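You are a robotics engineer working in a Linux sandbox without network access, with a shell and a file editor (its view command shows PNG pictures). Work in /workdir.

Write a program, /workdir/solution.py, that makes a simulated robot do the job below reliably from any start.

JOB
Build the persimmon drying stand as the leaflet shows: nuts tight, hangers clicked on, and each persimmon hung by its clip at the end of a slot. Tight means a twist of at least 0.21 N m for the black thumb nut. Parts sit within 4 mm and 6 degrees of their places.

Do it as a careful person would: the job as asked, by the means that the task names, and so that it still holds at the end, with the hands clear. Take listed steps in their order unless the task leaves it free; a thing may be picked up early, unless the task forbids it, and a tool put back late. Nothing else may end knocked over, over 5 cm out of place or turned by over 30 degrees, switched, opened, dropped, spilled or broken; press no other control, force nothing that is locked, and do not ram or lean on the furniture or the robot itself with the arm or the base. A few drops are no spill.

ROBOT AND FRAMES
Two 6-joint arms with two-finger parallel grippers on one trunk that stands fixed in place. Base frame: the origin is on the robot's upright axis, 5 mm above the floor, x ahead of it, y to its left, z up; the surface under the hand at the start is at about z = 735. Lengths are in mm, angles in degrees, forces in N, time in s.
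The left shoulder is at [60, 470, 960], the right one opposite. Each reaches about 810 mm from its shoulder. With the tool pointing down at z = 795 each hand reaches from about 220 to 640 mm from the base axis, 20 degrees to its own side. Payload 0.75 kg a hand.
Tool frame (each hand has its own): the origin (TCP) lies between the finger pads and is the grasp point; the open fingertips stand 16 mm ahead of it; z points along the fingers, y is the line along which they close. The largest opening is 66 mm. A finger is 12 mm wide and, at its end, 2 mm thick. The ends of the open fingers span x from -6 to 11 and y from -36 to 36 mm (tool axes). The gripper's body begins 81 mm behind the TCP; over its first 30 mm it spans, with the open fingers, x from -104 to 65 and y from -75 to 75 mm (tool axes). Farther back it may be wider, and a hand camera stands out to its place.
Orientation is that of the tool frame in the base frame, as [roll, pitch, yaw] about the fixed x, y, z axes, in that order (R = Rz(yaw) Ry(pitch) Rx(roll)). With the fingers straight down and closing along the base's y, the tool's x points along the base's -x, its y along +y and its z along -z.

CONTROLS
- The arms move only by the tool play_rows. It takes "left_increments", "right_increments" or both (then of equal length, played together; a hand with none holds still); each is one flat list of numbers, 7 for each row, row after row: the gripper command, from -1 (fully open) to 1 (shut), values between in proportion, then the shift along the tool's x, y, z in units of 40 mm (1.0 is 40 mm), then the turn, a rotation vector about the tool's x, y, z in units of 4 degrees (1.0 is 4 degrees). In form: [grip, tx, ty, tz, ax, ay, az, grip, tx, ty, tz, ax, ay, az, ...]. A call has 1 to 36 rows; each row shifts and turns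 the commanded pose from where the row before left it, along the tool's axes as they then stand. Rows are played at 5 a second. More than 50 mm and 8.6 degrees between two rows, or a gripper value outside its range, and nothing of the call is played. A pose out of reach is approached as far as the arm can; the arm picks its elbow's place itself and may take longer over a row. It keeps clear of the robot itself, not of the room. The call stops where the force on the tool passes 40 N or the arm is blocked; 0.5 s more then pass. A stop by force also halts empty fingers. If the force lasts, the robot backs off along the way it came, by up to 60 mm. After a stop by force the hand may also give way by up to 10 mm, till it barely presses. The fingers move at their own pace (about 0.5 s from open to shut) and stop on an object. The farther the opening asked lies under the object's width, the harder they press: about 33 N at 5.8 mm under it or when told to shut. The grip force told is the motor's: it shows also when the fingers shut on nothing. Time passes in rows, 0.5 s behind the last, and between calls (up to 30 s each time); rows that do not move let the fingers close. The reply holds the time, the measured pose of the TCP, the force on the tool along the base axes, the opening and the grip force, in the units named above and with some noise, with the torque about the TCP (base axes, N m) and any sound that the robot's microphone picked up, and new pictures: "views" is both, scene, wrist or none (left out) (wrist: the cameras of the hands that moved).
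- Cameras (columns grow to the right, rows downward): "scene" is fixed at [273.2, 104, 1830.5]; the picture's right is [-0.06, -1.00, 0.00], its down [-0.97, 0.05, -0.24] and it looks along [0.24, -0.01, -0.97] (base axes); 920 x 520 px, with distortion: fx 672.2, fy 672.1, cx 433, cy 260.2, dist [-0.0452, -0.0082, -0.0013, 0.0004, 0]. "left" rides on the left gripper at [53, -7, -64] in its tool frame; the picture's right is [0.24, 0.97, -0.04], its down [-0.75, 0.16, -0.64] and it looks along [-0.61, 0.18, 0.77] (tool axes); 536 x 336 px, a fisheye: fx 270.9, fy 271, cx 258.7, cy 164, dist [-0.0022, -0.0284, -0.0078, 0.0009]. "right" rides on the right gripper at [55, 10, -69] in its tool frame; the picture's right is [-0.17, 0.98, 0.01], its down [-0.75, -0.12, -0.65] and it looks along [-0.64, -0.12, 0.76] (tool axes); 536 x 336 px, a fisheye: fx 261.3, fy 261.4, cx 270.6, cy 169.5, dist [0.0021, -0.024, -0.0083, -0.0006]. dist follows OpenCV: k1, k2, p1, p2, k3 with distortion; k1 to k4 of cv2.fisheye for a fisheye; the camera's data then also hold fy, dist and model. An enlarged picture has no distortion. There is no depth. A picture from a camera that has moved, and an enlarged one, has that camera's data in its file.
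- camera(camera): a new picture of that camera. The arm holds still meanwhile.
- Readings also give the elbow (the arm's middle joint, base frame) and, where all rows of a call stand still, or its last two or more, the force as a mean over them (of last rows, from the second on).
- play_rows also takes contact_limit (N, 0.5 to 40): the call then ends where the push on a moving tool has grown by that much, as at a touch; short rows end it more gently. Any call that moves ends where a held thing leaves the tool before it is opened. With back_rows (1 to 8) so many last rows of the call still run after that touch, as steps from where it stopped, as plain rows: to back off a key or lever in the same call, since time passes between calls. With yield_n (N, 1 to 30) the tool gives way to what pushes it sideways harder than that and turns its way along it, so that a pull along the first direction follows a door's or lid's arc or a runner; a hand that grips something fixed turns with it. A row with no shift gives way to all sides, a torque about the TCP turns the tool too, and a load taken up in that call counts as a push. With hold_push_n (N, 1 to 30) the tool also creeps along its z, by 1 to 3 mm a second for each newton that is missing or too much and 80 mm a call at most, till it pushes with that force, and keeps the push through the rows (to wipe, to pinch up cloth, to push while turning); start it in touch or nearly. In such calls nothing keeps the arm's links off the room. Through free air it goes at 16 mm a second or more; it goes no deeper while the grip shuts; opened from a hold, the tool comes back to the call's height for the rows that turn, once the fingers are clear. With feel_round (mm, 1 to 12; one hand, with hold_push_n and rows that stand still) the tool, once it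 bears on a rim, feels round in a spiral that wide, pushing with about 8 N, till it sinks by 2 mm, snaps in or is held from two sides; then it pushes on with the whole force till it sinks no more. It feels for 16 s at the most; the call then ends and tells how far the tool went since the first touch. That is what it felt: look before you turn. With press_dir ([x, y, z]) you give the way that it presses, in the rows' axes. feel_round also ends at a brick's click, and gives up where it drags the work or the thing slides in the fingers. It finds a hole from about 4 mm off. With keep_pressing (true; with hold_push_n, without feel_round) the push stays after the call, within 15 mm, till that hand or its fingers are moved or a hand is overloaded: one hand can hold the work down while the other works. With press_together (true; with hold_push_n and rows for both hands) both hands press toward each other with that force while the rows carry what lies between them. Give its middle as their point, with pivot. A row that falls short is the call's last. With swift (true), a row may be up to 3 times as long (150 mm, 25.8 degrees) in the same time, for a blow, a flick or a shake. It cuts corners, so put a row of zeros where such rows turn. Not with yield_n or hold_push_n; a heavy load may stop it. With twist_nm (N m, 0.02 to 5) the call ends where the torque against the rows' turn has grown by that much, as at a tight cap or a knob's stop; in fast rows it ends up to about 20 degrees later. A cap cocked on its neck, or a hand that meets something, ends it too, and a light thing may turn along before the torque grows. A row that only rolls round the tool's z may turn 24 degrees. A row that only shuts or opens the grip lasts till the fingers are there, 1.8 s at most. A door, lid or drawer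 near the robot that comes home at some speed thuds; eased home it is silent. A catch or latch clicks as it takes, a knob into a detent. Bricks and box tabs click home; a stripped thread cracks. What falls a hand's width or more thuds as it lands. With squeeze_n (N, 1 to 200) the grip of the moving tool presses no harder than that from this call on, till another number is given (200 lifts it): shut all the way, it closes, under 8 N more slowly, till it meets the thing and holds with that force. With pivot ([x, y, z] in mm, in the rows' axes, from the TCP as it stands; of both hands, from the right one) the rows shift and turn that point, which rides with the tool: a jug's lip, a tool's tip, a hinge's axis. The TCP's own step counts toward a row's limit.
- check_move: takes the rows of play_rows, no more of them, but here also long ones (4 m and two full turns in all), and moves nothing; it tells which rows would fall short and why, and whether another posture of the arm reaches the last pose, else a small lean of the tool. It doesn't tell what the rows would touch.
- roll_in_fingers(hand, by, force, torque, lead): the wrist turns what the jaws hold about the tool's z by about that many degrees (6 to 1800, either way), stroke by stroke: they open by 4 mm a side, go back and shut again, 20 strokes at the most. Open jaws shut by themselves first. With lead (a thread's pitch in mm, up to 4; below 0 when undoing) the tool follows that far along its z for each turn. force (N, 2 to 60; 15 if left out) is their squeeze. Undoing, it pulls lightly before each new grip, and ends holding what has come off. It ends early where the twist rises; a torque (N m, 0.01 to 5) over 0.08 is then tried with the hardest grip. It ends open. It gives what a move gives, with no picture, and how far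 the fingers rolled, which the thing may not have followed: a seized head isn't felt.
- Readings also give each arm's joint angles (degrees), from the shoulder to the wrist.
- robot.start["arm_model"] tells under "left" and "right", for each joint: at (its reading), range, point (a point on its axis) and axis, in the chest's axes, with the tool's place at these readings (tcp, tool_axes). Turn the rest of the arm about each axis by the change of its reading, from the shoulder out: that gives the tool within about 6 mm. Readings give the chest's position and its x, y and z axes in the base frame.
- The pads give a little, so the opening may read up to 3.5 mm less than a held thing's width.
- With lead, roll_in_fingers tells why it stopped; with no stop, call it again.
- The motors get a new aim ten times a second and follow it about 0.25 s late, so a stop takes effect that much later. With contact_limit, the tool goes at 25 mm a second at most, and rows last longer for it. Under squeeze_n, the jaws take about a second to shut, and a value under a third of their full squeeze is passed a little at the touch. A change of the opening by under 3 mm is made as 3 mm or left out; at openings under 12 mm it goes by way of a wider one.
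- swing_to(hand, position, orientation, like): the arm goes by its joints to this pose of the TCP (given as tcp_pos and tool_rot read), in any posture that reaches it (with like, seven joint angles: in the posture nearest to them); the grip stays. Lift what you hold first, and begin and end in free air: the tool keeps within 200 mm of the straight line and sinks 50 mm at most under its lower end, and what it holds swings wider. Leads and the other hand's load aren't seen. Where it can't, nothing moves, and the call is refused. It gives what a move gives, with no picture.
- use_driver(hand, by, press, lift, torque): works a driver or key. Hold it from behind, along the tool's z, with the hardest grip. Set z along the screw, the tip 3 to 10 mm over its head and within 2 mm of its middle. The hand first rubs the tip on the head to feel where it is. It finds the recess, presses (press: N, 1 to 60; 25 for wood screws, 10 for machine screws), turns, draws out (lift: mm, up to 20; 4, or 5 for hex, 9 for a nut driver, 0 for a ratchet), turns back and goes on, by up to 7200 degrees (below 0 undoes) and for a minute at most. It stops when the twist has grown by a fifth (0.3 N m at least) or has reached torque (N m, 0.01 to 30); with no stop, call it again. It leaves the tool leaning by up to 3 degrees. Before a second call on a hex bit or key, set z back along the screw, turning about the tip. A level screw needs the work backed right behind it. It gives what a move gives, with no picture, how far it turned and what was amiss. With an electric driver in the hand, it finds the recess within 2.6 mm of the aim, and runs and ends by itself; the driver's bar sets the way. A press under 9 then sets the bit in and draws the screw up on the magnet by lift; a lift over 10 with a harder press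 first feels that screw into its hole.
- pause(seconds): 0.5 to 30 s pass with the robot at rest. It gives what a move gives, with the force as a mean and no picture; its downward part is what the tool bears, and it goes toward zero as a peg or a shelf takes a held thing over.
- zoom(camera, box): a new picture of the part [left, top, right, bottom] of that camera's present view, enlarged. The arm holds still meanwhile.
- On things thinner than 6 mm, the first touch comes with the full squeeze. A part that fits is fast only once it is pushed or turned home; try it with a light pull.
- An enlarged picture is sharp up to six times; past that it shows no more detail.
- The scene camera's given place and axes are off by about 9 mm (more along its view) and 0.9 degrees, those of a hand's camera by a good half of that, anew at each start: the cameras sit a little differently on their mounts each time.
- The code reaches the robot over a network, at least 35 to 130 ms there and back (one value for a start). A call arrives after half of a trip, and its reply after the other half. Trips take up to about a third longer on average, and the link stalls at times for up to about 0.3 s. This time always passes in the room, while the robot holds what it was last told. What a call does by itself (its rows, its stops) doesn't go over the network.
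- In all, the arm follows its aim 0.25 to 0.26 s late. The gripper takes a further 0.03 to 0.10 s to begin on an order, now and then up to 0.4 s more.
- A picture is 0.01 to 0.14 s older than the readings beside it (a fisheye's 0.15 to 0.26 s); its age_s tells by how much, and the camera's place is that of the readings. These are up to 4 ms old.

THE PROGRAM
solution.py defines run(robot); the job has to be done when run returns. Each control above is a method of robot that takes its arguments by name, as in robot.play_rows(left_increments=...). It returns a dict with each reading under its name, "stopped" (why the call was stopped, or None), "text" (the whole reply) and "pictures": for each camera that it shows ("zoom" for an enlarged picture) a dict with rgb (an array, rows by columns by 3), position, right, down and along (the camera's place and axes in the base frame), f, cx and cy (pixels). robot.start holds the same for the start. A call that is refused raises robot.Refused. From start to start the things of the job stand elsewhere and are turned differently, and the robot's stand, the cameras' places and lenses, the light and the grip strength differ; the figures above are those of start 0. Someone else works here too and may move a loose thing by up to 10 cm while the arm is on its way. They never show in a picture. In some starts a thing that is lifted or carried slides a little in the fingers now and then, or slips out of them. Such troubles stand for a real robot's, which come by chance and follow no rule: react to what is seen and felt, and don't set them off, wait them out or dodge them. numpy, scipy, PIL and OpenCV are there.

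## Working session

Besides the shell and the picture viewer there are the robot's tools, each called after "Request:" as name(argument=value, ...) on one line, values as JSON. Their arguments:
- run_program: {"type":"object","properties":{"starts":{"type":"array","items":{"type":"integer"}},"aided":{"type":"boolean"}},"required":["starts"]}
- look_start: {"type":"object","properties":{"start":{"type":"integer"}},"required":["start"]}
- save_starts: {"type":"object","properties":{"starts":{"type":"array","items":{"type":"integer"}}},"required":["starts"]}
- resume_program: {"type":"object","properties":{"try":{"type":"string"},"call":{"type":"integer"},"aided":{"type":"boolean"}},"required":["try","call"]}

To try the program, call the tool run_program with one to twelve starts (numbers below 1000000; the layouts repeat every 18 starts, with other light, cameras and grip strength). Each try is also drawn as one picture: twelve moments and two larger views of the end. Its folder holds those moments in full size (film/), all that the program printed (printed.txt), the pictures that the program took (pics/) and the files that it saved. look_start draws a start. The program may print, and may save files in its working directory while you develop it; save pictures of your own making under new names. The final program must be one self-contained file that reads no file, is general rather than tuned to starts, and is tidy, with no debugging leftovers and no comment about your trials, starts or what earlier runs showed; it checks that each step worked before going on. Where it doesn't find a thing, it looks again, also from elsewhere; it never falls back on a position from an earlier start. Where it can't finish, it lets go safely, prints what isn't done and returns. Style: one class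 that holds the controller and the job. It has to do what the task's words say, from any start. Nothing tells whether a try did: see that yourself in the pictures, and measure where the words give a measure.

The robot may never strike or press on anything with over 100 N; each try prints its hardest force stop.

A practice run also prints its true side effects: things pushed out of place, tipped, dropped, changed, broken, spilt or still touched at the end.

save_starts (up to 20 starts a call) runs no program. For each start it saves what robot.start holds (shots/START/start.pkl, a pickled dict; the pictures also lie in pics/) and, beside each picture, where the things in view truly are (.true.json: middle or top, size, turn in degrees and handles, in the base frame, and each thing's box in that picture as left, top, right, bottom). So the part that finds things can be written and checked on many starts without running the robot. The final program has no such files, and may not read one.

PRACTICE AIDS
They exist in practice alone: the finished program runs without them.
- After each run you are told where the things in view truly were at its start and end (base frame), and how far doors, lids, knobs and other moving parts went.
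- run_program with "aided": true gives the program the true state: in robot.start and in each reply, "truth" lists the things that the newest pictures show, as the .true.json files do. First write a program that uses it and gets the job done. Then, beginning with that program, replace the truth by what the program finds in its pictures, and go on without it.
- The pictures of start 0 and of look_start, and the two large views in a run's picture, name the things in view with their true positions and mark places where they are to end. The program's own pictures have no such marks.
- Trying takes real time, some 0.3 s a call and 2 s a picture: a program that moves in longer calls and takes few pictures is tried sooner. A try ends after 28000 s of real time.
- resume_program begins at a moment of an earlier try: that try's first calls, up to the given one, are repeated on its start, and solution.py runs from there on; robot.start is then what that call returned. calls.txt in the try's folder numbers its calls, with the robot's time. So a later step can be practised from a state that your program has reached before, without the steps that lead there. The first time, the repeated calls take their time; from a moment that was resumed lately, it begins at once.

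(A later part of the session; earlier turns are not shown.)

```bash
cd /workdir; cat src/70_handling.py
```

```text
    # ---- handling parts

    def look(self, names, cameras, focus=None, margin=8.0):
        """Takes pictures of the first part, or of some points, and fits all the parts. Gives those that fit.

        Where the first one doesn't, the other cameras are asked too.
        """
        focus = self.point(names[0], SKINS[kind_of(names[0])]) if focus is None else focus
        pictures, seen = [], False
        for group in (cameras, [camera for camera in (*SIDE, 'scene') if camera not in cameras]):
            if group and not seen:
                pictures += [picture for camera in group for picture in self.snap(camera, focus, margin)]
                seen = bool(self.follow(names[0], pictures))
        return names[:seen] + [name for name in names[1:] if self.follow(name, pictures)]

    def watch(self, hand, points, berth=45.0, slant=75.0):
        """Takes a hand to where its camera sees some points between its open fingers, at about that slant, if it can."""
        points = np.atleast_2d(points)
        target, eye = points.mean(0), self.local[hand + ' camera'][:3, 3]
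        obstacles, hull, options = [BACKDROP, *self.obstacles((), hand)], hull_of(66), []
        for skew, lean, reach in product(range(-150, 151, 15), (-30, -15, 0, 15, 25, 35), (200, 240, 280, 330, 400)):
            R = tool_axes(heading_of(target - SHOULDER[hand]) + skew, lean)
            T = pose(target - R @ (eye - reach * unit(eye)), R)
            cost = strain(self.angles(hand, T)) + abs(lean + 40 - slant) / 25 + (skew / 150)**4 + self.dislike(T)
            options.append((cost + abs(reach - 1.3 * np.ptp(points, axis=0).max()) / 200, len(options), T))
        best, chosen = np.inf, None
        for cost, _, T in sorted(options):
            if cost < best and self.room(obstacles, carry(T, hull), berth) >= berth:
                camera = carry(T, eye)
                hits = cast([(solids, shifted(S, -camera)) for solids, S in obstacles], unit(points - camera))[0]
                cost += 10 * np.mean(hits < np.linalg.norm(points - camera, axis=1) - 20)
                if cost < best:
                    best, chosen = cost, T
        if chosen is not None:
            self.set_jaws(hand, 66)
            self.travel(hand, self.angles(hand, chosen))
        return chosen is not None

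    def effort(self, hand, tools, shift):
        """How awkward it is for a hand to take poses, to back out of them and to shift them; endless where it can't."""
        lean, bank = np.degrees(np.arccos(np.clip(-tools[..., 2, 2], -1, 1))), np.abs(tools[..., 2, 1])
        lowest = (tools[..., 2, :3] @ HAND_CORNERS.T).min(-1) + tools[..., 2, 3]
        fair = (lean < 73) & (bank < 0.6) & (lowest > self.where('table')[2, 3] + 0.6)
        total = np.where(fair, (lean / 55)**2 + 12 * bank**2 + self.dislike(tools), np.inf)
        for before, after in ((pose(), pose()), (pose(), BACK_OFF), (pose(shift), pose())):
            fair = np.isfinite(total)
            total[fair] += strain(self.angles(hand, before @ tools[fair] @ after))
        return total

    def ways(self, kind):
        return grips(kind, round(self.scale, 2))

    def crowding(self, obstacles, T, width):
        """How narrowly a hand that opens round a part clears other things at a pose; endless if it doesn't."""
        points = carry(T, hull_of(min(width + GAPE, 66)))
        palm, fingers = (self.room(obstacles, piece) for piece in np.split(points, [len(PALM_SKIN)]))
        return np.inf if min(palm, fingers) < 0.5 else 3 / (fingers + 1) + 8 * ramp(palm, 28, 0)**2

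    def dislike(self, tools):
        """After setbacks some orientations of the tool count for less, so that a step is tried in other ways."""
        return 0.4 * min(self.setbacks, 3) * (3 - (tools[..., :3, :3] * self.whim).sum((-2, -1)))

    def plan(self, name, goals, entry, handicaps=None):
        """The best hand, grip, width and last tool pose that take a part to a goal by way of a shift from it, or None.

        Goals with handicaps are stopovers to choose from; a goal without is final and needs a proper grip.
        """
        kind, obstacles, options = kind_of(name), self.obstacles([name]), []
        holder = self.parent[name] if self.parent[name] in SIDE else None
        if holder:
            tools, widths, costs = inverse(self.local[name])[None], [self.opening(holder)], np.zeros(1)
        else:
            tools, widths, costs = self.ways(kind)
        if handicaps is None:
            costs, handicaps = np.where([self.is_proper(kind, tool) for tool in tools], costs, np.inf), np.zeros(1)
        starts, goals = self.where(name) @ tools, np.reshape(goals, (-1, 1, 4, 4)) @ twins(kind)
        for hand in [holder] if holder else SIDE:
            first = costs if holder else costs + 0.3 * self.effort(hand, starts, LIFT)
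            for j in () if holder else np.flatnonzero(np.isfinite(first)):
                first[j] += self.crowding(obstacles, starts[j], widths[j])
            choices = np.flatnonzero(np.isfinite(handicaps)), np.arange(goals.shape[1]), np.flatnonzero(np.isfinite(first))
            sizes = [len(choice) for choice in choices]
            if min(sizes):
                sample = self.random.choice(np.prod(sizes), min(np.prod(sizes), 100000), replace=False)
                i, twin, j = (choice[index] for choice, index in zip(choices, np.unravel_index(sample, sizes)))
                ends = goals[i, twin] @ tools[j]
                roll = self.angles(hand, ends)[:, 5] - self.angles(hand, starts)[j, 5]
                total = first[j] + 0.7 * self.effort(hand, ends, entry) + handicaps[i]
                total += (roll / (150 if kind == 'persimmon' else 300))**4
                options += [(total[k], hand, j[k], ends[k]) for k in np.flatnonzero(np.isfinite(total))]
        best, chosen = np.inf, None
        for total, hand, j, end in sorted(options, key=lambda option: option[0])[:2000]:
            if total > best - 0.8:
                break
            total += self.crowding(obstacles, end, widths[j])
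            if total < best:
                best, chosen = total, (hand, tools[j], widths[j], end)
        return chosen

    def is_proper(self, kind, grip):
        """A nut has to lie on the axis of the wrist that turns it; hangers go by their knobs, persimmons by their clips."""
        (x, y, z), lean = carry(grip, PAD * UP) / self.scale, 180 - tilt_of(grip)
        return {'nut': lean < 3.5 and np.hypot(x, y) < 2.2 and 5.5 < z < 14,
                'hanger': lean < 47 and z > PLATE_TOP,
                'persimmon': z > HEAD_LOW}.get(kind, True)

    def grasp(self, name, hand, grip, width):
        """Closes a hand on a part."""
        self.park(OTHER[hand])
        self.set_jaws(hand, width + GAPE)
        self.travel(hand, self.angles(hand, self.where(name) @ grip @ BACK_OFF))
        self.doubt(name, 1.5 * ON_TABLE)
        if not self.look([name], [hand]):
            self.forget(name)
            raise RuntimeError(f'the {name} is not where it was')
        T = self.where(name) @ grip
        if gap(self.where(hand), T @ BACK_OFF)[0] > 8:
            self.glide(hand, T @ BACK_OFF)
        self.glide(hand, T @ pose(-5 * UP))
        self.settle(hand, T)
        self.set_jaws(hand, 0, (CLIP_SQUEEZE if width < 30 else FRUIT_SQUEEZE) if kind_of(name) == 'persimmon' else 200)
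        if not -5 < self.opening(hand) - width < 3:
            self.let_go(hand, width)
            self.forget(name)
            raise RuntimeError(f'the fingers did not close on the {name}')
        held = inverse(self.where(hand)) @ self.where(name)
        held[1, 3] -= (held @ grip)[1, 3]
        self.put(name, hand, held, 1.0)
        self.fumbles = 0

    def check_load(self, hand, *others):
        """Sees how the part sits in the hand, and where other parts in the same view are."""
        name = self.load(hand)
        self.doubt(name, IN_HAND)
        if self.opening(hand) < 6 or name not in self.look([name, *others], [hand]):
            raise RuntimeError(f'the {name} has slipped')

    def find_load(self, hand):
        """Looks for a part that may have swung far round or slid far down in the fingers. Tells if it was found."""
        name, pad, rated = self.load(hand), carry(self.where(hand), PAD), []
        around = pad + 70 * np.vstack([np.eye(3), -np.eye(3)])
        self.watch(OTHER[hand], pad - 15 * UP, 90.0)
        pictures = [picture for camera in (*SIDE, 'scene') for picture in self.snap(camera, around)]
        memory = self.remember()
        slips = [pose(PAD, turn(angle * Y)) @ pose(-PAD) for angle in sorted(range(-100, 101, 20), key=abs)]
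        for slip in slips + [pose(-fall * self.where(hand)[2, :3]) for fall in (12, 24, 36, 48)]:
            self.put(name, hand, slip @ self.local[name], 1.0)
            self.doubt(name, SLIP)
            rated.append((self.fit([name], pictures), -len(rated), self.remember()))
            self.recall(memory)
        self.recall(max(rated)[-1])
        return max(rated)[0] > 0

    def let_go(self, hand, width):
        self.set_jaws(hand, width + GAPE)
        self.glide(hand, self.where(hand) @ BACK_OFF)

    def release(self, hand, parent, *others):
        """Leaves the held part where it is, as a piece of its parent, and sees that it stays there."""
        name = self.load(hand)
        self.put(name, parent, inverse(self.where(parent)) @ self.where(name), 1.8)
        self.way_out[hand] = 60 * UP
        self.let_go(hand, self.opening(hand))
        self.doubt('sole', ON_TABLE)
        if name not in self.look([name, *others], [*SIDE, 'scene']):
            self.forget(name)
            raise RuntimeError(f'the {name} has not stayed where it was put')

    def nearest(self, name, goal):
        """Of the poses at a goal that look alike, the one nearest to a part's own."""
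        off = yaw_of(inverse(goal) @ self.where(name))
        return goal @ flat_pose(0, 0, 0, off - wrap(off, PERIOD[kind_of(name)]))

    def tool_for(self, hand, goal):
        """The pose of the hand that puts its part at a goal."""
        name = self.load(hand)
        return self.nearest(name, goal) @ inverse(self.local[name])

    def carry_over(self, name, plan, entry):
        """Picks a part up and takes it to the way into its goal, unless it shifts in the fingers. Tells if it got there."""
        hand, grip, width, end = plan
        if self.load(hand) != name:
            self.grasp(name, hand, grip, width)
            self.glide(hand, shifted(self.where(hand), LIFT), 8.0)
            self.check_load(hand)
            if np.greater(gap(self.local[name] @ grip @ pose(PAD), pose(PAD)), (6, 8)).any():
                return False
        self.park(OTHER[hand])
        self.travel(hand, np.clip(self.angles(hand, shifted(end @ inverse(self.local[name] @ grip), entry)), *STOPS))
        return True

    def set_down(self, name, choices, parent='table'):
        """Moves a part to the best of some places, given in batches with their handicaps."""
        places, handicaps = map(np.concatenate, zip(*choices))
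        while plan := self.plan(name, places, LIFT, handicaps):
            if self.carry_over(name, plan, LIFT):
                hand, grip, _, end = plan
                self.check_load(hand)
                T = self.tool_for(hand, end @ inverse(grip))
                if gap(T, end)[1] < 10:
                    self.glide(hand, shifted(T, 6.5 * UP))
                    self.settle(hand, shifted(T, 0.5 * UP), tolerance=1.3)
                    self.release(hand, parent)
                    return
        if self.parent[name] not in SIDE:
            self.forget(name)
        raise RuntimeError(f'the {name} cannot be moved')

    def lay_on_sole(self, name, point):
        self.set_down(name, [([self.seat('sole', *point)], [0])], 'sole')

    def others(self, name):
        """Points all over the other parts."""
        return np.vstack([self.point(other, SKINS[kind_of(other)]) for other in self.known() if other != name])

    def spots(self, name, roll=0, reserved=()):
        """Free places on the table for a part that is rolled by that much, and handicaps for crowded and far ones."""
        kind, draws = kind_of(name), self.random.uniform((260, -505, 0, 0), (625, 505, 0, 360), (4000, 4))
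        places = self.where('table') @ np.array([flat_pose(*draw) for draw in draws]) @ self.resting(kind, roll)
        rim = self.scale * some_of(SKINS[kind], 80) @ places[:, :2, :3].transpose(0, 2, 1) + places[:, None, :2, 3]
        room = KDTree(np.vstack([self.others(name), *reserved, FENCE])[:, :2]).query(rim, distance_upper_bound=80)[0].min(1)
        way = np.linalg.norm(places[:, :2, 3] - self.where(name)[:2, 3], axis=1)
        free = np.flatnonzero(room > 16)[:700]
        return places[free], (60 / (room + 1) + way / 200 + roll / 15)[free]

    def bring_nearer(self, name, goal, entry, tried):
        """Takes a part to the next stopover on its easiest way to a goal, from grip to grip and from hand to hand."""
        kind, others = kind_of(name), KDTree(self.others(name))
        rolls = [roll for roll in RESTS[kind] if roll < tilt_of(self.where(name)) + 50] or RESTS[kind]
        places, handicaps = map(np.concatenate, zip(*(self.spots(name, roll, tried) for roll in rolls)))
        tools, widths, costs = self.ways(kind)
        ends, obstacles = goal @ twins(kind)[:, None] @ tools, self.obstacles([name])
        last = np.array([self.effort(hand, ends, entry) for hand in SIDE])
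        holding = np.where([self.is_proper(kind, tool) for tool in tools], last.min(1), np.inf)
        for i, j in np.argwhere(np.isfinite(holding)):
            holding[i, j] += self.crowding(obstacles, ends[last[i, :, j].argmin(), j], widths[j])
        touching = np.array([[self.effort(hand, place @ tools, LIFT) for hand in SIDE] for place in places])
        for place, efforts in zip(places, touching):
            fair = np.isfinite(efforts).any(0)
            palms = carry(place, tools[fair, :3] @ (0, 0, -110, 1))
            efforts[:, fair] += 20 * ramp(others.query(palms, distance_upper_bound=105)[0], 105, 65)
        for _ in range(4):
            onward = handicaps + STOPOVER + (touching + costs + holding).min((1, 2))
            holding = np.minimum(holding, (touching + onward[:, None, None]).min(0))
        self.set_down(name, [(places, onward)])

    def within_reach(self, kind, goal, entry, spoken_for=()):
        """A loose part of a kind, and the plan that takes it to a goal. One that is held or has fallen comes first."""
        tried = []
        while len(tried) < 7:
            loose = [name for name in self.known(kind) if name not in (*self.fitted.values(), *spoken_for)]
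            loose.sort(key=lambda name: (self.parent[name] not in SIDE, gap(self.where(name), goal)[0]))
            loose = [name for name in loose if self.parent[name] in SIDE or tilt_of(self.where(name)) > 15][:1] or loose
            if not loose:
                raise RuntimeError(f'no {kind} is to be seen')
            for name in loose:
                if plan := self.plan(name, goal, entry):
                    return name, plan
            tried.append(self.point(loose[0], SKINS[kind]))
            self.bring_nearer(loose[0], goal, entry, tried)
        raise RuntimeError(f'no {kind} can be brought to its place')

    def fetch(self, step, entry):
        """Brings a loose part to the place of a step, shifted by entry. Gives the part and the hand that holds it."""
        while True:
            name, plan = self.within_reach(step[0], self.place(*step), entry)
            if self.carry_over(name, plan, entry):
                return name, plan[0]
```

```bash
cd /workdir; cat src/80_job.py src/85_steps.py src/90_run.py
```

```text
    # ---- the steps of the job

    def seat(self, name, x=0.0, y=0.0, z=0.0, yaw=0.0):
        """The pose at a point of a part's nominal shape."""
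        return self.where(name) @ flat_pose(*self.scale * np.array([x, y, z]), yaw)

    def place(self, kind, index=0, end=0):
        """Where the leaflet wants the part of a step."""
        if kind == 'post':
            return self.seat('sole', index * SPAN, 0, SOLE_TOP)
        if kind == 'beam':
            right, left = (self.point(self.fitted['post', side], STUD_TOP * UP) for side in (-1, 1))
            return flat_pose(*(left + right) / 2 - self.scale * STUD * UP, heading_of(left - right))
        if kind == 'nut':
            return self.seat(self.fitted['post', index], z=POST_TOP + BEAM_TOP)
        if kind == 'hanger':
            return self.seat('beam', index * PITCH, 0, NOTCH_FLOOR - PLATE_LOW, 90)
        return self.seat(self.fitted['hanger', index], end * (SLOT_END + STEM), 0, PLATE_TOP - HEAD_LOW)

    def confirm(self, step, name):
        """Counts a step as done if its part is seen to sit in its place."""
        key = pose(KEYS[step[0]][0])
        shift, angle = gap(self.where(name) @ key, self.nearest(name, self.place(*step)) @ key)
        angle = tilt_of(self.where(name)) if step[0] == 'persimmon' else angle
        if shift > 2.8 or angle > 5:
            raise RuntimeError(f'the {name} is {shift:.1f} mm and {angle:.0f} degrees off its place')
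        self.fitted[step] = name

    def face(self, name, yaw):
        """Of the two ways round that look alike, takes a part to lie the one nearer to this yaw."""
        if abs(wrap(yaw_of(self.where(name)) - yaw)) > 90:
            self.put(name, self.parent[name], self.local[name] @ flat_pose(0, 0, 0, 180), 0.5 * ON_TABLE + 0.1)

    def towing_way(self):
        """Poses of the sole on its way to where both arms reach it, clear of the block that holds the posts."""
        start, block, ways = self.where('sole'), self.bodies(self.known('block')), []
        for y, bend in product((0, 15, 30), (1, 1.5, 2.2)):
            end = self.where('table') @ flat_pose(HOME[0], y, 0, 90)
            shares = [(1 - (1 - t)**bend, t**bend) for t in np.linspace(0, 1, 40)]
            way = [shifted(blend(start, end, a), (b - a) * (end[1, 3] - start[1, 3]) * Y) for a, b in shares]
            ways.append((min(distance(block, carry(self.sized(T), SKINS['sole']), 20) for T in way[2:]), -len(ways), way))
        return max(ways)[2]

    def towing_poses(self, hand, way):
        """Poses of a hand whose shut fingers stay in the socket on its side while the sole goes a way."""
        options, obstacles, hull = [], self.obstacles(['sole']), hull_of(0)
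        for roll, skew, extra in product(range(-90, 91, 30), range(-45, 46, 15), (-6, 0, 8, 16)):
            poses = []
            for T in way:
                mouth = carry(self.sized(T), (SIDE[hand] * SPAN, 0, SOLE_TOP))
                out = mouth - SHOULDER[hand]
                lean = np.interp(np.linalg.norm(out[:2]), (520, 670, 760), (extra, 31 + extra, 60))
                axes = tool_axes(heading_of(out) + skew, lean) @ turn(roll * UP)
                poses.append(pose(mouth, axes) @ pose((-2.5, 0, 12 * np.cos(RAD * lean) - TIP)))
            room = min(self.room(obstacles, carry(T, hull)) for T in (poses[0], poses[0] @ BACK_OFF))
            room = min(room, *(self.room(self.obstacles(['sole', 'beam']), carry(T, hull)) for T in poses[4::4]))
            cost = strain(self.angles(hand, np.array(poses))).max() + abs(roll) / 90 + abs(skew) / 40 + extra / 8
            options.append((cost - min(room, 12) / 2, len(options), np.array(poses)))
        return min(options)[2]

    def clear_way(self, way):
        """Sets aside what lies in the sole's way. The beam rides on the sole, clear of the hand that has to reach farther."""
        left, right = (np.linalg.norm(self.point('sole', (side * SPAN, 0, 0)) - SHOULDER[hand]) for hand, side in SIDE.items())
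        berth = np.array([np.clip((right - left) / 1.5, -32, 32), 67, SOLE_TOP])
        swept = [carry(self.sized(T), np.vstack([SKINS['sole'], SKINS['beam'] + berth])) for T in way]
        course = KDTree(np.vstack(swept[2:])[:, :2])
        for name in self.known()[::-1]:
            room = course.query(self.point(name, some_of(SKINS[kind_of(name)], 200))[:, :2], distance_upper_bound=14)[0].min()
            if self.parent[name] != 'table' or kind_of(name) in ('sole', 'block', 'post') or room > 14:
                continue
            if name == 'beam':
                self.lay_on_sole(name, berth)
            else:
                self.set_down(name, [self.spots(name, 0, swept)])

    def haul(self, poses):
        """Leads both hands through poses against the sole's drag, pressing a hand down that rises. Tells if they stay in."""
        paths = {hand: self.lead(hand, self.angles(hand, poses[hand]))[1:] for hand in SIDE}
        pulls = {hand: DRAG * unit(np.gradient(poses[hand][:, :3, 3] * (X + Y), axis=0)) for hand in SIDE}
        press, top = {hand: 2 + 7 * ramp(tilt_of(poses[hand][0]), 165, 145) for hand in SIDE}, self.point('sole', SOLE_TOP * UP)[2]
        for rows in np.split(np.arange(len(paths['left'])), range(1, len(paths['left']), 3)):
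            self.play({hand: [path[i] + give(hand, path[i], pulls[hand][i] - press[hand] * UP) for i in rows]
                       for hand, path in paths.items()})
            for hand in SIDE:
                press[hand] = np.clip(press[hand] - 0.6 * (self.miss(hand, poses[hand][rows[-1]], PAD)[2] + 1), 0, 16)
                if carry(self.where(hand), FINGERTIP)[2] > top:
                    return False
        return True

    def tow(self):
        """Draws the sole toward the robot with a hand in each socket."""
        self.clear_way(self.towing_way())
        for hand in SIDE:
            self.set_jaws(hand, 0)
            self.travel(hand, self.angles(hand, self.towing_poses(hand, self.towing_way())[0] @ pose(-75 * UP)))
        self.doubt('sole', 1.5 * ON_TABLE)
        if not self.look(['sole'], [*SIDE, 'scene']):
            raise RuntimeError('the sole is not where it was')
        way = self.towing_way()
        poses = {hand: self.towing_poses(hand, way) for hand in SIDE}
        for hand in SIDE:
            self.glide(hand, poses[hand][0] @ pose(-16 * UP))
            self.settle(hand, poses[hand][0] @ pose(-14 * UP), tolerance=1.5)
            self.glide(hand, poses[hand][0], 6.0)
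        hooked = self.haul(poses)
        left, right = (carry(self.where(hand), FINGERTIP) for hand in SIDE)
        self.put('sole', 'table', flat_pose(*(left + right)[:2] / 2, 0, heading_of(left - right)), [8, 6, 0.2, 0.1, 0.1, 3])
        self.play({hand: [self.joints[hand]] * 2 for hand in SIDE})
        for hand in SIDE:
            self.glide(hand, shifted(self.where(hand), 70 * UP))
        if self.parent['beam'] == 'sole':
            slide = BEAM_SLIDE * (way[0] - self.where('sole'))[:3, 3]
            self.put('beam', 'sole', inverse(self.where('sole')) @ shifted(self.where('beam'), slide), [6, 9, 0.3, 0.1, 0.1, 3])
        if len(self.look(['sole', 'beam'], [*SIDE, 'scene'])) < 2 or not hooked:
            raise RuntimeError('the sole or the beam did not follow the fingers')

    def lay_out(self):
        """A nut has to be turned from straight above, which an arm can only do near by: brings sole and nuts there."""
        self.face('sole', 90)
        if np.greater(gap(self.where('sole'), self.towing_way()[-1]), (30, 6)).any():
            self.tow()
        posts = [(SHAPES['post'], self.sized(self.place('post', side))) for side in (-1, 1)]
        if distance(posts, self.point('beam', SKINS['beam'])) < 7:
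            self.lay_on_sole('beam', (0, 60, SOLE_TOP))
        nuts = []
        for side in (-1, 1):
            goal = self.seat('sole', side * SPAN, 0, STAND_TOP)
            nuts.append(self.within_reach('nut', goal, 30 * UP, nuts)[0])
        self.fitted['sole',] = 'sole'

    def line_up(self, hand, step, height, *others):
        """Brings the held part to a height over its place by sight of it and of others. Gives the hand's last pose."""
        name, keys = self.load(hand), KEYS[step[0]]
        self.doubt('sole', ON_TABLE)
        self.check_load(hand, *others)
        self.glide(hand, shifted(self.tool_for(hand, self.place(*step)), (height + 7) * UP))
        self.doubt(name, 0.3 * IN_HAND)
        seen = [part for key in keys
                for part in self.look([name, *others], [hand, OTHER[hand]], self.point(name, key) - np.outer((0, 20), UP), 25)]
        if not set(seen) & set(others):
            raise RuntimeError(f'the place for the {name} is not to be seen')
        T = self.tool_for(hand, self.place(*step))
        self.creep(hand, shifted(T, height * UP), carry(self.sized(self.local[name]), keys))
        return T

    def set_post(self, side):
        step, depth = ('post', side), self.scale * TENON
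        name, hand = self.fetch(step, (depth + 20) * UP)
        self.watch(OTHER[hand], carry(self.place(*step), list(product((-11, 11), (-11, 11), [0]))), 60.0, slant=60.0)
        if self.push(hand, self.line_up(hand, step, depth + 1.5, 'sole'), 21, wiggle=2.5, least=12) > 3:
            raise RuntimeError(f'the {name} does not go into its socket')
        self.release(hand, 'sole', 'sole')
        self.confirm(step, name)

    def mount_beam(self):
        step, depth, posts = ('beam',), self.scale * STUD, self.known('post')
        name, hand = self.fetch(step, (depth + 22) * UP)
        self.watch(OTHER[hand], self.point(self.fitted['post', -SIDE[hand]], STUD_TOP * UP))
        if self.push(hand, self.line_up(hand, step, depth + 1.5, *posts, 'sole'), 18, wiggle=2.0, least=9) > 3:
            raise RuntimeError('the beam does not go over the studs')
        self.release(hand, 'sole', 'sole', *posts)
        self.face(name, 90)
        self.confirm(step, name)

    def nut_height(self, side, name):
        """Looks how far a nut stands over the beam."""
        post = self.fitted['post', side]
        self.doubt(name, [0.2, 0.2, 1, 0.3, 0.3, 3])
        self.doubt('sole', ON_TABLE)
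        if name not in self.look([name, post, 'beam'], SIDE, self.point(name, (0, 0, 0)), 30):
            raise RuntimeError(f'the {name} is not on its stud')
        return (inverse(self.seat('beam', z=BEAM_TOP)) @ self.where(name))[2, 3]

    def start_nut(self, side):
        step, depth, post = ('nut', side), self.scale * (STUD - BEAM_TOP), self.fitted['post', side]
        name, hand = self.fetch(step, (depth + 20) * UP)
        self.roll(hand, -36 * ((self.joints[hand][5] + STROKE / 2) // 36))
        self.watch(OTHER[hand], self.point(post, STUD_TOP * UP), 85.0)
        T = self.line_up(hand, step, depth + 1.5, post, 'beam')
        if not self.is_proper('nut', inverse(self.local[name])):
            raise RuntimeError(f'the {name} is askew in the fingers')
        self.push(hand, shifted(T, (depth - 3) * UP), 3)
        press = give(hand, self.joints[hand], -4 * UP)
        self.play({hand: [self.aim[hand] + press]})
        before = self.nut_height(side, name)
        self.roll(hand, STROKE / 2 - self.joints[hand][5], 8.0)
        self.play({hand: [self.aim[hand] - 1.5 * press]})
        if before - self.nut_height(side, name) < 0.4:
            raise RuntimeError(f'the {name} has not caught the thread')
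        self.put(name, post, inverse(self.where(post)) @ self.where(name), 0.5)
        self.fitted[step] = name

    def tighten_nut(self, side):
        name, hand = self.fitted['nut', side], 'left' if side > 0 else 'right'
        tools = [tool for tool, _, cost in zip(*self.ways('nut')) if not cost and self.is_proper('nut', tool)]
        for _ in range(12):
            self.set_jaws(hand, 45)
            T = min((self.where(name) @ tool for tool in tools), key=lambda T: (self.angles(hand, T)[5] + 166) % 360)
            grip = inverse(self.where(name)) @ T
            if gap(self.where(hand), T)[0] > 10:
                self.travel(hand, self.angles(hand, T @ BACK_OFF))
                self.watch(OTHER[hand], self.point(name, (0, 0, 0)), 85.0)
                self.glide(hand, T)
            self.roll(hand, self.angles(hand, T)[5] - self.joints[hand][5], 23.0)
            self.roll(hand, 0)
            free = 360 / LEAD * (self.nut_height(side, name) - 1.5)
            self.settle(hand, self.where(name) @ grip, [(0, -15, PAD[2]), (0, 15, PAD[2])], 0.9)
            self.set_jaws(hand, 0)
            held = inverse(self.where(hand)) @ self.where(name)
            twist = self.roll(hand, np.clip(free, 0, STROKE / 2 - self.joints[hand][5]))
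            while twist < TIGHT and self.joints[hand][5] < STROKE / 2 - 8:
                twist = self.roll(hand, np.clip((TIGHT + 0.05 - twist) / 0.03, 2, 12))
                if twist > TIGHT:
                    twist = np.mean([twist] + [self.roll(hand, 0) for _ in range(3)])
            self.local[name] = self.local[name] @ flat_pose(0, 0, 0, yaw_of(inverse(self.where(name)) @ self.where(hand) @ held))
            if twist >= TIGHT:
                self.let_go(hand, self.opening(hand))
                if self.nut_height(side, name) > 1.5:
                    raise RuntimeError(f'the {name} has jammed')
                self.fitted['twist', side] = name
                return
        raise RuntimeError(f'the {name} does not get tight')

    def click_hanger(self, notch):
        step, depth = ('hanger', notch), self.scale * (PLATE_LOW + BEAM_TOP - NOTCH_FLOOR)
        name, hand = self.fetch(step, (depth + 20) * UP)
        self.watch(OTHER[hand], carry(self.place(*step), PLATE_LOW * UP))
        self.push(hand, self.line_up(hand, step, depth, 'beam'), 27, wiggle=3.5, least=27, deepest=6)
        if not self.clicked:
            raise RuntimeError(f'the {name} has not clicked')
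        self.release(hand, 'beam', 'beam')
        self.face(name, 0)
        self.confirm(step, name)

    def hang_persimmon(self, notch, end):
        step, hanger = ('persimmon', notch, end), self.fitted['hanger', notch]
        out = end * self.where(hanger)[:3, 0]
        entry = self.scale * (68 * out + 30 * UP)
        name, (hand, grip, width, _) = self.within_reach('persimmon', self.place(*step), entry)
        if self.load(hand) != name and gap(self.where(name), self.place(*step))[0] < 25:
            self.grasp(name, hand, grip, width)
            stations = [(-1.8, 1.5)]
        else:
            name, hand = self.fetch(step, entry)
            stations = [(40, 5), (24, 5), (6, 4), (-0.8, 1.5)]
        self.way_out[hand] = 45 * out
        self.watch(OTHER[hand], self.point(hanger, [(end * x, 0, PLATE_TOP) for x in (SLOT_END, HANGER_END)]), 90.0)
        for way, height in stations:
            self.doubt('sole', 0.5 * ON_TABLE)
            self.doubt(name, IN_HAND)
            focus = np.vstack([self.point(name, SKINS['persimmon']), self.point(hanger, (0, 0, PLATE_TOP))])
            if len(self.look([name, hanger], SIDE, focus, 15)) < 2 and way > 30:
                raise RuntimeError(f'the {name} or its slot is not to be seen')
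            T = shifted(self.tool_for(hand, self.place(*step)), way * out + height * UP)
            if way > 30:
                self.glide(hand, T)
            else:
                self.creep(hand, T, carry(self.sized(self.local[name]), KEYS['persimmon']), out, 1.5)
        self.release(hand, hanger, hanger)
        self.confirm(step, name)

    def inspect(self):
        """Looks at each persimmon once more; one that has left its place counts as not hung."""
        for step in (step for step in STEPS if step[0] == 'persimmon'):
            name, hand = self.fitted[step], 'left' if step[1] >= 0 else 'right'
            self.park(OTHER[hand])
            self.watch(hand, self.point(name, [(0, 0, 25), (0, 0, HEAD_TOP)]), 90.0)
            self.doubt('sole', ON_TABLE)
            self.doubt(name, [2, 0.3, 0.3, 1, 1, 1])
            del self.fitted[step]
            if name not in self.look([name, self.parent[name]], [hand, 'scene'], margin=25):
                self.forget(name)
                raise RuntimeError(f'the {name} no longer hangs in its slot')
            self.confirm(step, name)
        self.fitted['inspection',] = None

    def withdraw(self, hand):
        """Takes a hand out of the work, with the loose part that it may hold."""
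        self.anchor(hand)
        name, gripping = self.load(hand), self.jaws[hand] > 0.99 and self.opening(hand) > 6
        if name and not gripping:
            self.forget(name)
        if gripping and not name:
            self.set_jaws(hand, self.opening(hand) + GAPE)
        way, self.way_out[hand] = self.way_out[hand], 60 * UP
        if self.where(hand)[2, 3] < TABLE_HEIGHT + 230:
            self.glide(hand, shifted(self.where(hand), way if self.load(hand) else 60 * UP), 8.0)

    def put_aside(self, name):
        choices = [self.spots(name, roll) for roll in {0, *RESTS[kind_of(name)]}]
        self.set_down(name, [(shifted(places, fall * UP), handicaps + fall) for places, handicaps in choices for fall in (0, 12)])

    def recover(self):
        """Gets the hands clear and the parts known again. A part that a hand cannot get right is set down."""
        self.fumbles += 1
        for hand in SIDE:
            self.withdraw(hand)
        for hand in SIDE:
            if self.load(hand) and (not self.find_load(hand) or self.fumbles > 3):
                self.put_aside(self.load(hand))
        self.refresh()

    def attempt(self, action, *arguments):
        """Tells if an action went through, and prints why if it didn't."""
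        try:
            action(*arguments)
        except (RuntimeError, LookupError, ValueError, self.robot.Refused) as trouble:
            print(f'{action.__name__}: {trouble}')
            return False
        return True

    def pending(self):
        return [step for step in STEPS if step not in self.fitted]

    def build(self):
        """Takes the steps in their order, and leaves the hands empty and clear."""
        actions = dict(survey=self.survey, sole=self.lay_out, post=self.set_post, beam=self.mount_beam,
                       nut=self.start_nut, twist=self.tighten_nut, hanger=self.click_hanger,
                       persimmon=self.hang_persimmon, inspection=self.inspect)
        failures = []
        while self.pending() and failures.count(step := self.pending()[0]) < PATIENCE:
            self.setbacks, self.whim = failures.count(step), tool_axes(self.random.uniform(0, 360), self.random.uniform(-40, 40))
            if not self.attempt(actions[step[0]], *step[1:]):
                failures.append(step)
                while not self.attempt(self.recover) and failures.count(step) < PATIENCE:
                    failures.append(step)
        for hand in SIDE:
            if self.load(hand):
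                self.attempt(self.put_aside, self.load(hand))
            self.attempt(self.park, hand)
        for step in self.pending():
            print('Not done:', *step)


def run(robot):
    StandBuilder(robot).build()
```

```bash
cd /workdir; tools/sum 045
```

```text
== 045_start38 last: CK twist_1  [3000  2647]
274 TROUBLE lay_out the sole or the beam did not follow the fingers
548 DROP nut 1 [369 -258 930]
549 TROUBLE start_nut sabotage
569 FOUND nut 1 [370.2 -227.6 747.8] 179.98 [-2.8 4.4 -1.0 0.3 -0.0]
865 DROP nut 2 [354 132 918]
867 TROUBLE start_nut sabotage
923 FOUND nut 2 [588.4 120.0 748.1] 179.98 [-3.6 5.1 -0.7 -7.9 -0.0]
1032 TROUBLE start_nut the fingers did not close on the nut 2
1056 FOUND nut 2 [397.8 253.2 732.6] 0.02 [-5.2 4.2 -0.6 2.8 0.0]
1289 DROP hanger 1 [344 -68 904]
1290 TROUBLE click_hanger sabotage
1478 FOUND hanger 1 NOT
1504 DROP hanger 2 [386 -89 965]
1505 TROUBLE click_hanger sabotage
1573 FOUND hanger 1 [456.5 -133.4 735.5] 12.15 [-3.3 5.6 -1.1 0.1 0.2]
1796 FOUND hanger 2 NOT
1848 TROUBLE click_hanger the hanger 1 is 18.9 mm and 0 degrees off its place
2016 FOUND hanger 2 NOT
2073 TROUBLE click_hanger the hanger 1 has not clicked
2086 LOAD hanger 1 True [-0.2 0.4 0.2] tilt 0.15 [-2.5 5.2 -0.7 0.4 0.2]
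2163 FOUND hanger 2 NOT
2194 TROUBLE click_hanger  row 6 (right hand): the force on the tool passed its limit at 40 N (the readings are from after the stop)
2205 LOAD hanger 1 True [-0.1 -0.2 0.0] tilt 0.3 [-2.8 5.4 -0.6 0.2 0.3]
2272 FOUND hanger 2 NOT
2385 TROUBLE click_hanger the hanger 1 has not clicked
2390 LOAD hanger 1 True [0.1 -0.1 0.0] tilt 24.69 [-2.0 4.0 -0.2 -3.3 -0.3]
2402 FOUND hanger 2 [341.9 -69.6 881.3] 0.02 [-6.1 3.3 17.0 0.4 0.0]
2447 TROUBLE click_hanger the hanger 2 is not where it was
2466 FOUND hanger 2 [341.8 -69.6 881.3] 0.02 [-6.2 3.4 17.0 0.4 0.0]
2490 TROUBLE click_hanger the hanger 2 is not where it was
2537 FOUND hanger 2 [341.9 -69.6 881.3] 0.02 [-6.1 3.4 17.1 0.4 0.0]
2563 TROUBLE click_hanger the hanger 2 is not where it was
2586 FOUND hanger 2 [348.3 -65.0 833.3] 0.02 [0.3 8.0 -30.9 0.3 0.0]
2620 TROUBLE click_hanger the hanger 2 is not where it was
2647 ENDED watchdog
== 045_start40 last: CK beam  [3000  2590]
445 FOUND hanger 1 NOT
767 FOUND hanger 2 NOT
1091 FOUND hanger 3 NOT
1091 SURVEY 13 0.95 [-2.0 -2.1 -1.2 0.0 0.1] hanger 1 MISSING hanger 2 MISSING hanger 3 MISSING
1367 DROP post 1 [517 -149 832]
1369 TROUBLE set_post sabotage
1393 FOUND post 1 [604.6 -199.1 763.6] 0.02 [-4.5 -0.1 2.8 0.5 0.0]
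1697 FOUND hanger 1 NOT
2017 FOUND hanger 2 NOT
2331 FOUND hanger 3 NOT
2533 DROP nut 1 [352 -134 925]
2534 TROUBLE start_nut sabotage
2590 ENDED watchdog
== 045_start41 last: CK post_-1  [3001  2573]
462 DROP post 1 [355 154 847]
463 TROUBLE set_post sabotage
679 FOUND post 1 NOT
679 TROUBLE set_post no post is to be seen
907 FOUND post 1 NOT
907 TROUBLE set_post no post is to be seen
1142 FOUND post 1 NOT
1142 TROUBLE set_post no post is to be seen
1374 FOUND post 1 NOT
1374 TROUBLE set_post no post is to be seen
1608 FOUND post 1 NOT
1608 TROUBLE set_post no post is to be seen
1827 FOUND post 1 NOT
1827 TROUBLE set_post no post is to be seen
2045 FOUND post 1 NOT
2045 TROUBLE set_post no post is to be seen
2246 FOUND post 1 NOT
2246 TROUBLE set_post no post is to be seen
2481 FOUND post 1 NOT
2481 TROUBLE set_post no post is to be seen
2573 ENDED watchdog
== 045_start42 last: CK beam  [1451  1116]
363 DROP post 1 [421 -121 891]
364 TROUBLE set_post sabotage
385 FOUND post 1 [441.4 -97.3 776.2] 90.32 [0.6 0.6 -1.1 -5.4 0.3]
489 DROP post 2 [332 107 946]
490 TROUBLE set_post sabotage
510 FOUND post 2 [432.0 76.2 772.3] 101.55 [0.7 0.8 0.6 0.4 -0.4]
698 DROP nut 1 [377 -160 917]
700 TROUBLE start_nut sabotage
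722 FOUND nut 1 [347.8 -185.3 755.6] 179.99 [0.8 0.7 0.1 -0.5 -0.0]
768 TROUBLE start_nut  row 1 (right hand): the force on the tool passed its limit at 42 N (the readings are from after the stop)
774 LOAD nut 1 True [-0.1 -0.0 0.3] tilt 90.5 [0.0 0.1 2.2 -3.5 0.5]
782 FOUND hanger 1 [392.0 -376.4 740.8] 0.02 [2.0 -0.4 -0.0 -0.3 0.0]
909 TROUBLE start_nut the nut 1 has not caught the thread
918 LOAD nut 1 True [-0.1 -2.9 -1.5] tilt 3.21 [0.8 0.8 1.8 -5.6 0.2]
945 TROUBLE start_nut the place for the nut 1 is not to be seen
954 LOAD nut 1 True [1.2 1.4 -1.5] tilt 3.79 [0.0 1.6 2.0 -3.3 -0.2]
987 TROUBLE start_nut  row 1 (right hand): the force on the tool passed its limit at 45 N (the readings are from after the stop)
996 LOAD nut 1 True [-1.2 -9.7 -0.4] tilt 9.58 [-1.5 0.1 -8.8 -1.5 8.6]
1019 TROUBLE start_nut  row 21 (right hand): the force on the tool passed its limit at 49 N (the readings are from after the stop)
1029 LOAD nut 1 True [1.3 9.3 -0.4] tilt 9.2 [0.3 0.1 1.7 -1.4 0.2]
1037 TROUBLE recover  row 8 (right hand): the force on the tool passed its limit at 43 N (the readings are from after the stop)
1048 LOAD nut 1 True [5.2 -1.2 -0.6] tilt 4.69 [0.9 1.1 1.8 -1.3 -1.3]
1056 TROUBLE recover  row 9 (right hand): the force on the tool passed its limit at 49 N (the readings are from after the stop)
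1067 LOAD nut 1 True [4.2 -0.4 -0.3] tilt 5.05 [0.5 0.4 2.3 -0.8 -0.9]
1075 TROUBLE recover  row 7 (right hand): the force on the tool passed its limit at 59 N (the readings are from after the stop)
1085 LOAD nut 1 True [5.5 -1.5 0.0] tilt 6.05 [0.6 0.8 1.9 -0.1 -1.9]
1096 TROUBLE recover  row 20 (right hand): the force on the tool passed its limit at 54 N (the readings are from after the stop)
1101 LOAD nut 1 True [2.8 3.6 -0.4] tilt 3.48 [1.3 0.7 2.9 -0.6 -0.5]
1105 TROUBLE recover  row 9 (right hand): the force on the tool passed its limit at 49 N (the readings are from after the stop)
1108 TROUBLE put_aside  row 9 (right hand): the force on the tool passed its limit at 40 N (the readings are from after the stop)
== 045_start44 last: CK beam  [1455  1326]
499 DROP beam [287 -7 992]
500 TROUBLE mount_beam sabotage
707 FOUND beam NOT
707 TROUBLE mount_beam no beam is to be seen
742 FOUND beam [290.1 -14.3 768.3] 0.02 [-0.9 -0.3 -1.5 -0.2 0.0]
842 DROP nut 1 [542 -477 1049]
843 TROUBLE start_nut sabotage
860 FOUND hanger 1 [478.7 -351.7 739.6] 0.02 [-1.3 0.3 -3.9 -0.2 0.0]
921 FOUND nut 1 [615.8 -228.9 755.0] 90.0 [-2.3 9.5 -4.0 -4.5 -7.0]
921 TROUBLE start_nut the nut 1 cannot be moved
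962 FOUND nut 1 [619.1 -252.2 754.1] 96.89 [-0.7 0.4 -5.8 -17.3 -0.1]
962 TROUBLE start_nut the nut 1 cannot be moved
1004 FOUND nut 1 [619.0 -252.0 754.2] 96.89 [-0.8 0.6 -5.8 -17.5 -0.1]
1004 TROUBLE start_nut the nut 1 cannot be moved
1047 FOUND nut 1 [618.9 -251.9 754.3] 96.89 [-0.9 0.6 -5.7 -17.3 -0.1]
1047 TROUBLE start_nut the nut 1 cannot be moved
1090 FOUND nut 1 [619.0 -252.3 752.6] 96.51 [-0.8 0.3 -7.3 -17.6 -0.5]
1090 TROUBLE start_nut the nut 1 cannot be moved
1137 FOUND nut 1 [619.2 -252.0 752.7] 96.51 [-0.5 0.6 -7.2 -17.8 -0.5]
1137 TROUBLE start_nut the nut 1 cannot be moved
1178 FOUND nut 1 [619.1 -252.0 752.8] 96.51 [-0.7 0.7 -7.1 18.0 -0.5]
1178 TROUBLE start_nut the nut 1 cannot be moved
1220 FOUND nut 1 [619.1 -251.8 752.8] 96.51 [-0.6 0.8 -7.1 -17.9 -0.5]
1220 TROUBLE start_nut the nut 1 cannot be moved
1264 FOUND nut 1 [619.0 -251.9 752.9] 96.51 [-0.8 0.7 -7.0 -17.9 -0.5]
1264 TROUBLE start_nut the nut 1 cannot be moved
1310 FOUND nut 1 [619.0 -251.9 753.0] 96.51 [-0.8 0.7 -7.0 -17.5 -0.5]
== 045_start45 last: CK twist_1  [2357  1981]
149 TROUBLE lay_out the fingers did not close on the persimmon 5
171 FOUND persimmon 5 [412.6 321.1 738.5] 0.02 [4.6 -3.9 -0.6 0.0 0.0]
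460 DROP post 2 [443 100 827]
462 TROUBLE set_post sabotage
698 FOUND post 2 NOT
698 TROUBLE set_post no post is to be seen
746 FOUND post 2 [507.6 19.9 757.3] 71.0 [2.3 -2.9 0.2 9.5 0.0]
841 DROP beam [306 32 975]
842 TROUBLE mount_beam sabotage
860 FOUND beam [293.3 16.6 766.4] 0.01 [2.3 -1.4 -0.8 -0.4 0.0]
949 DROP nut 2 [384 -154 951]
950 TROUBLE start_nut sabotage
971 FOUND nut 2 [461.4 -269.9 756.2] 179.97 [-0.5 -2.9 -0.4 4.9 -0.0]
1460 DROP hanger 1 [357 -46 1012]
1462 TROUBLE click_hanger sabotage
1504 FOUND hanger 1 [498.6 118.8 753.6] 90.05 [4.5 -3.1 -0.4 -0.9 0.1]
1504 TROUBLE click_hanger the hanger 1 cannot be moved
1550 FOUND hanger 1 [498.6 118.8 753.6] 90.05 [4.5 -3.1 -0.4 -0.9 0.1]
1550 TROUBLE click_hanger the hanger 1 cannot be moved
1601 FOUND hanger 1 [498.7 118.8 753.6] 90.05 [4.5 -3.1 -0.4 -0.9 0.1]
1601 TROUBLE click_hanger the hanger 1 cannot be moved
1655 FOUND hanger 1 [498.7 118.9 753.6] 90.06 [4.6 -3.0 -0.4 -0.9 0.1]
1655 TROUBLE click_hanger the hanger 1 cannot be moved
1701 FOUND hanger 1 [498.8 119.0 753.6] 90.05 [4.7 -3.0 -0.4 -0.9 0.1]
1701 TROUBLE click_hanger the hanger 1 cannot be moved
1745 FOUND hanger 1 [498.9 119.0 753.6] 90.06 [4.7 -3.0 -0.4 -0.9 0.1]
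1745 TROUBLE click_hanger the hanger 1 cannot be moved
1796 FOUND hanger 1 [498.9 119.0 753.7] 90.06 [4.8 -2.9 -0.4 -0.9 0.1]
1796 TROUBLE click_hanger the hanger 1 cannot be moved
1852 FOUND hanger 1 [499.0 119.1 753.8] 90.06 [4.8 -2.8 -0.3 -0.9 0.1]
1852 TROUBLE click_hanger the hanger 1 cannot be moved
1906 FOUND hanger 1 [499.1 119.1 753.8] 90.06 [4.9 -2.8 -0.3 -0.9 0.1]
1906 TROUBLE click_hanger the hanger 1 cannot be moved
1958 FOUND hanger 1 [499.1 119.2 753.7] 90.06 [5.0 -2.7 -0.3 -1.0 0.1]
```

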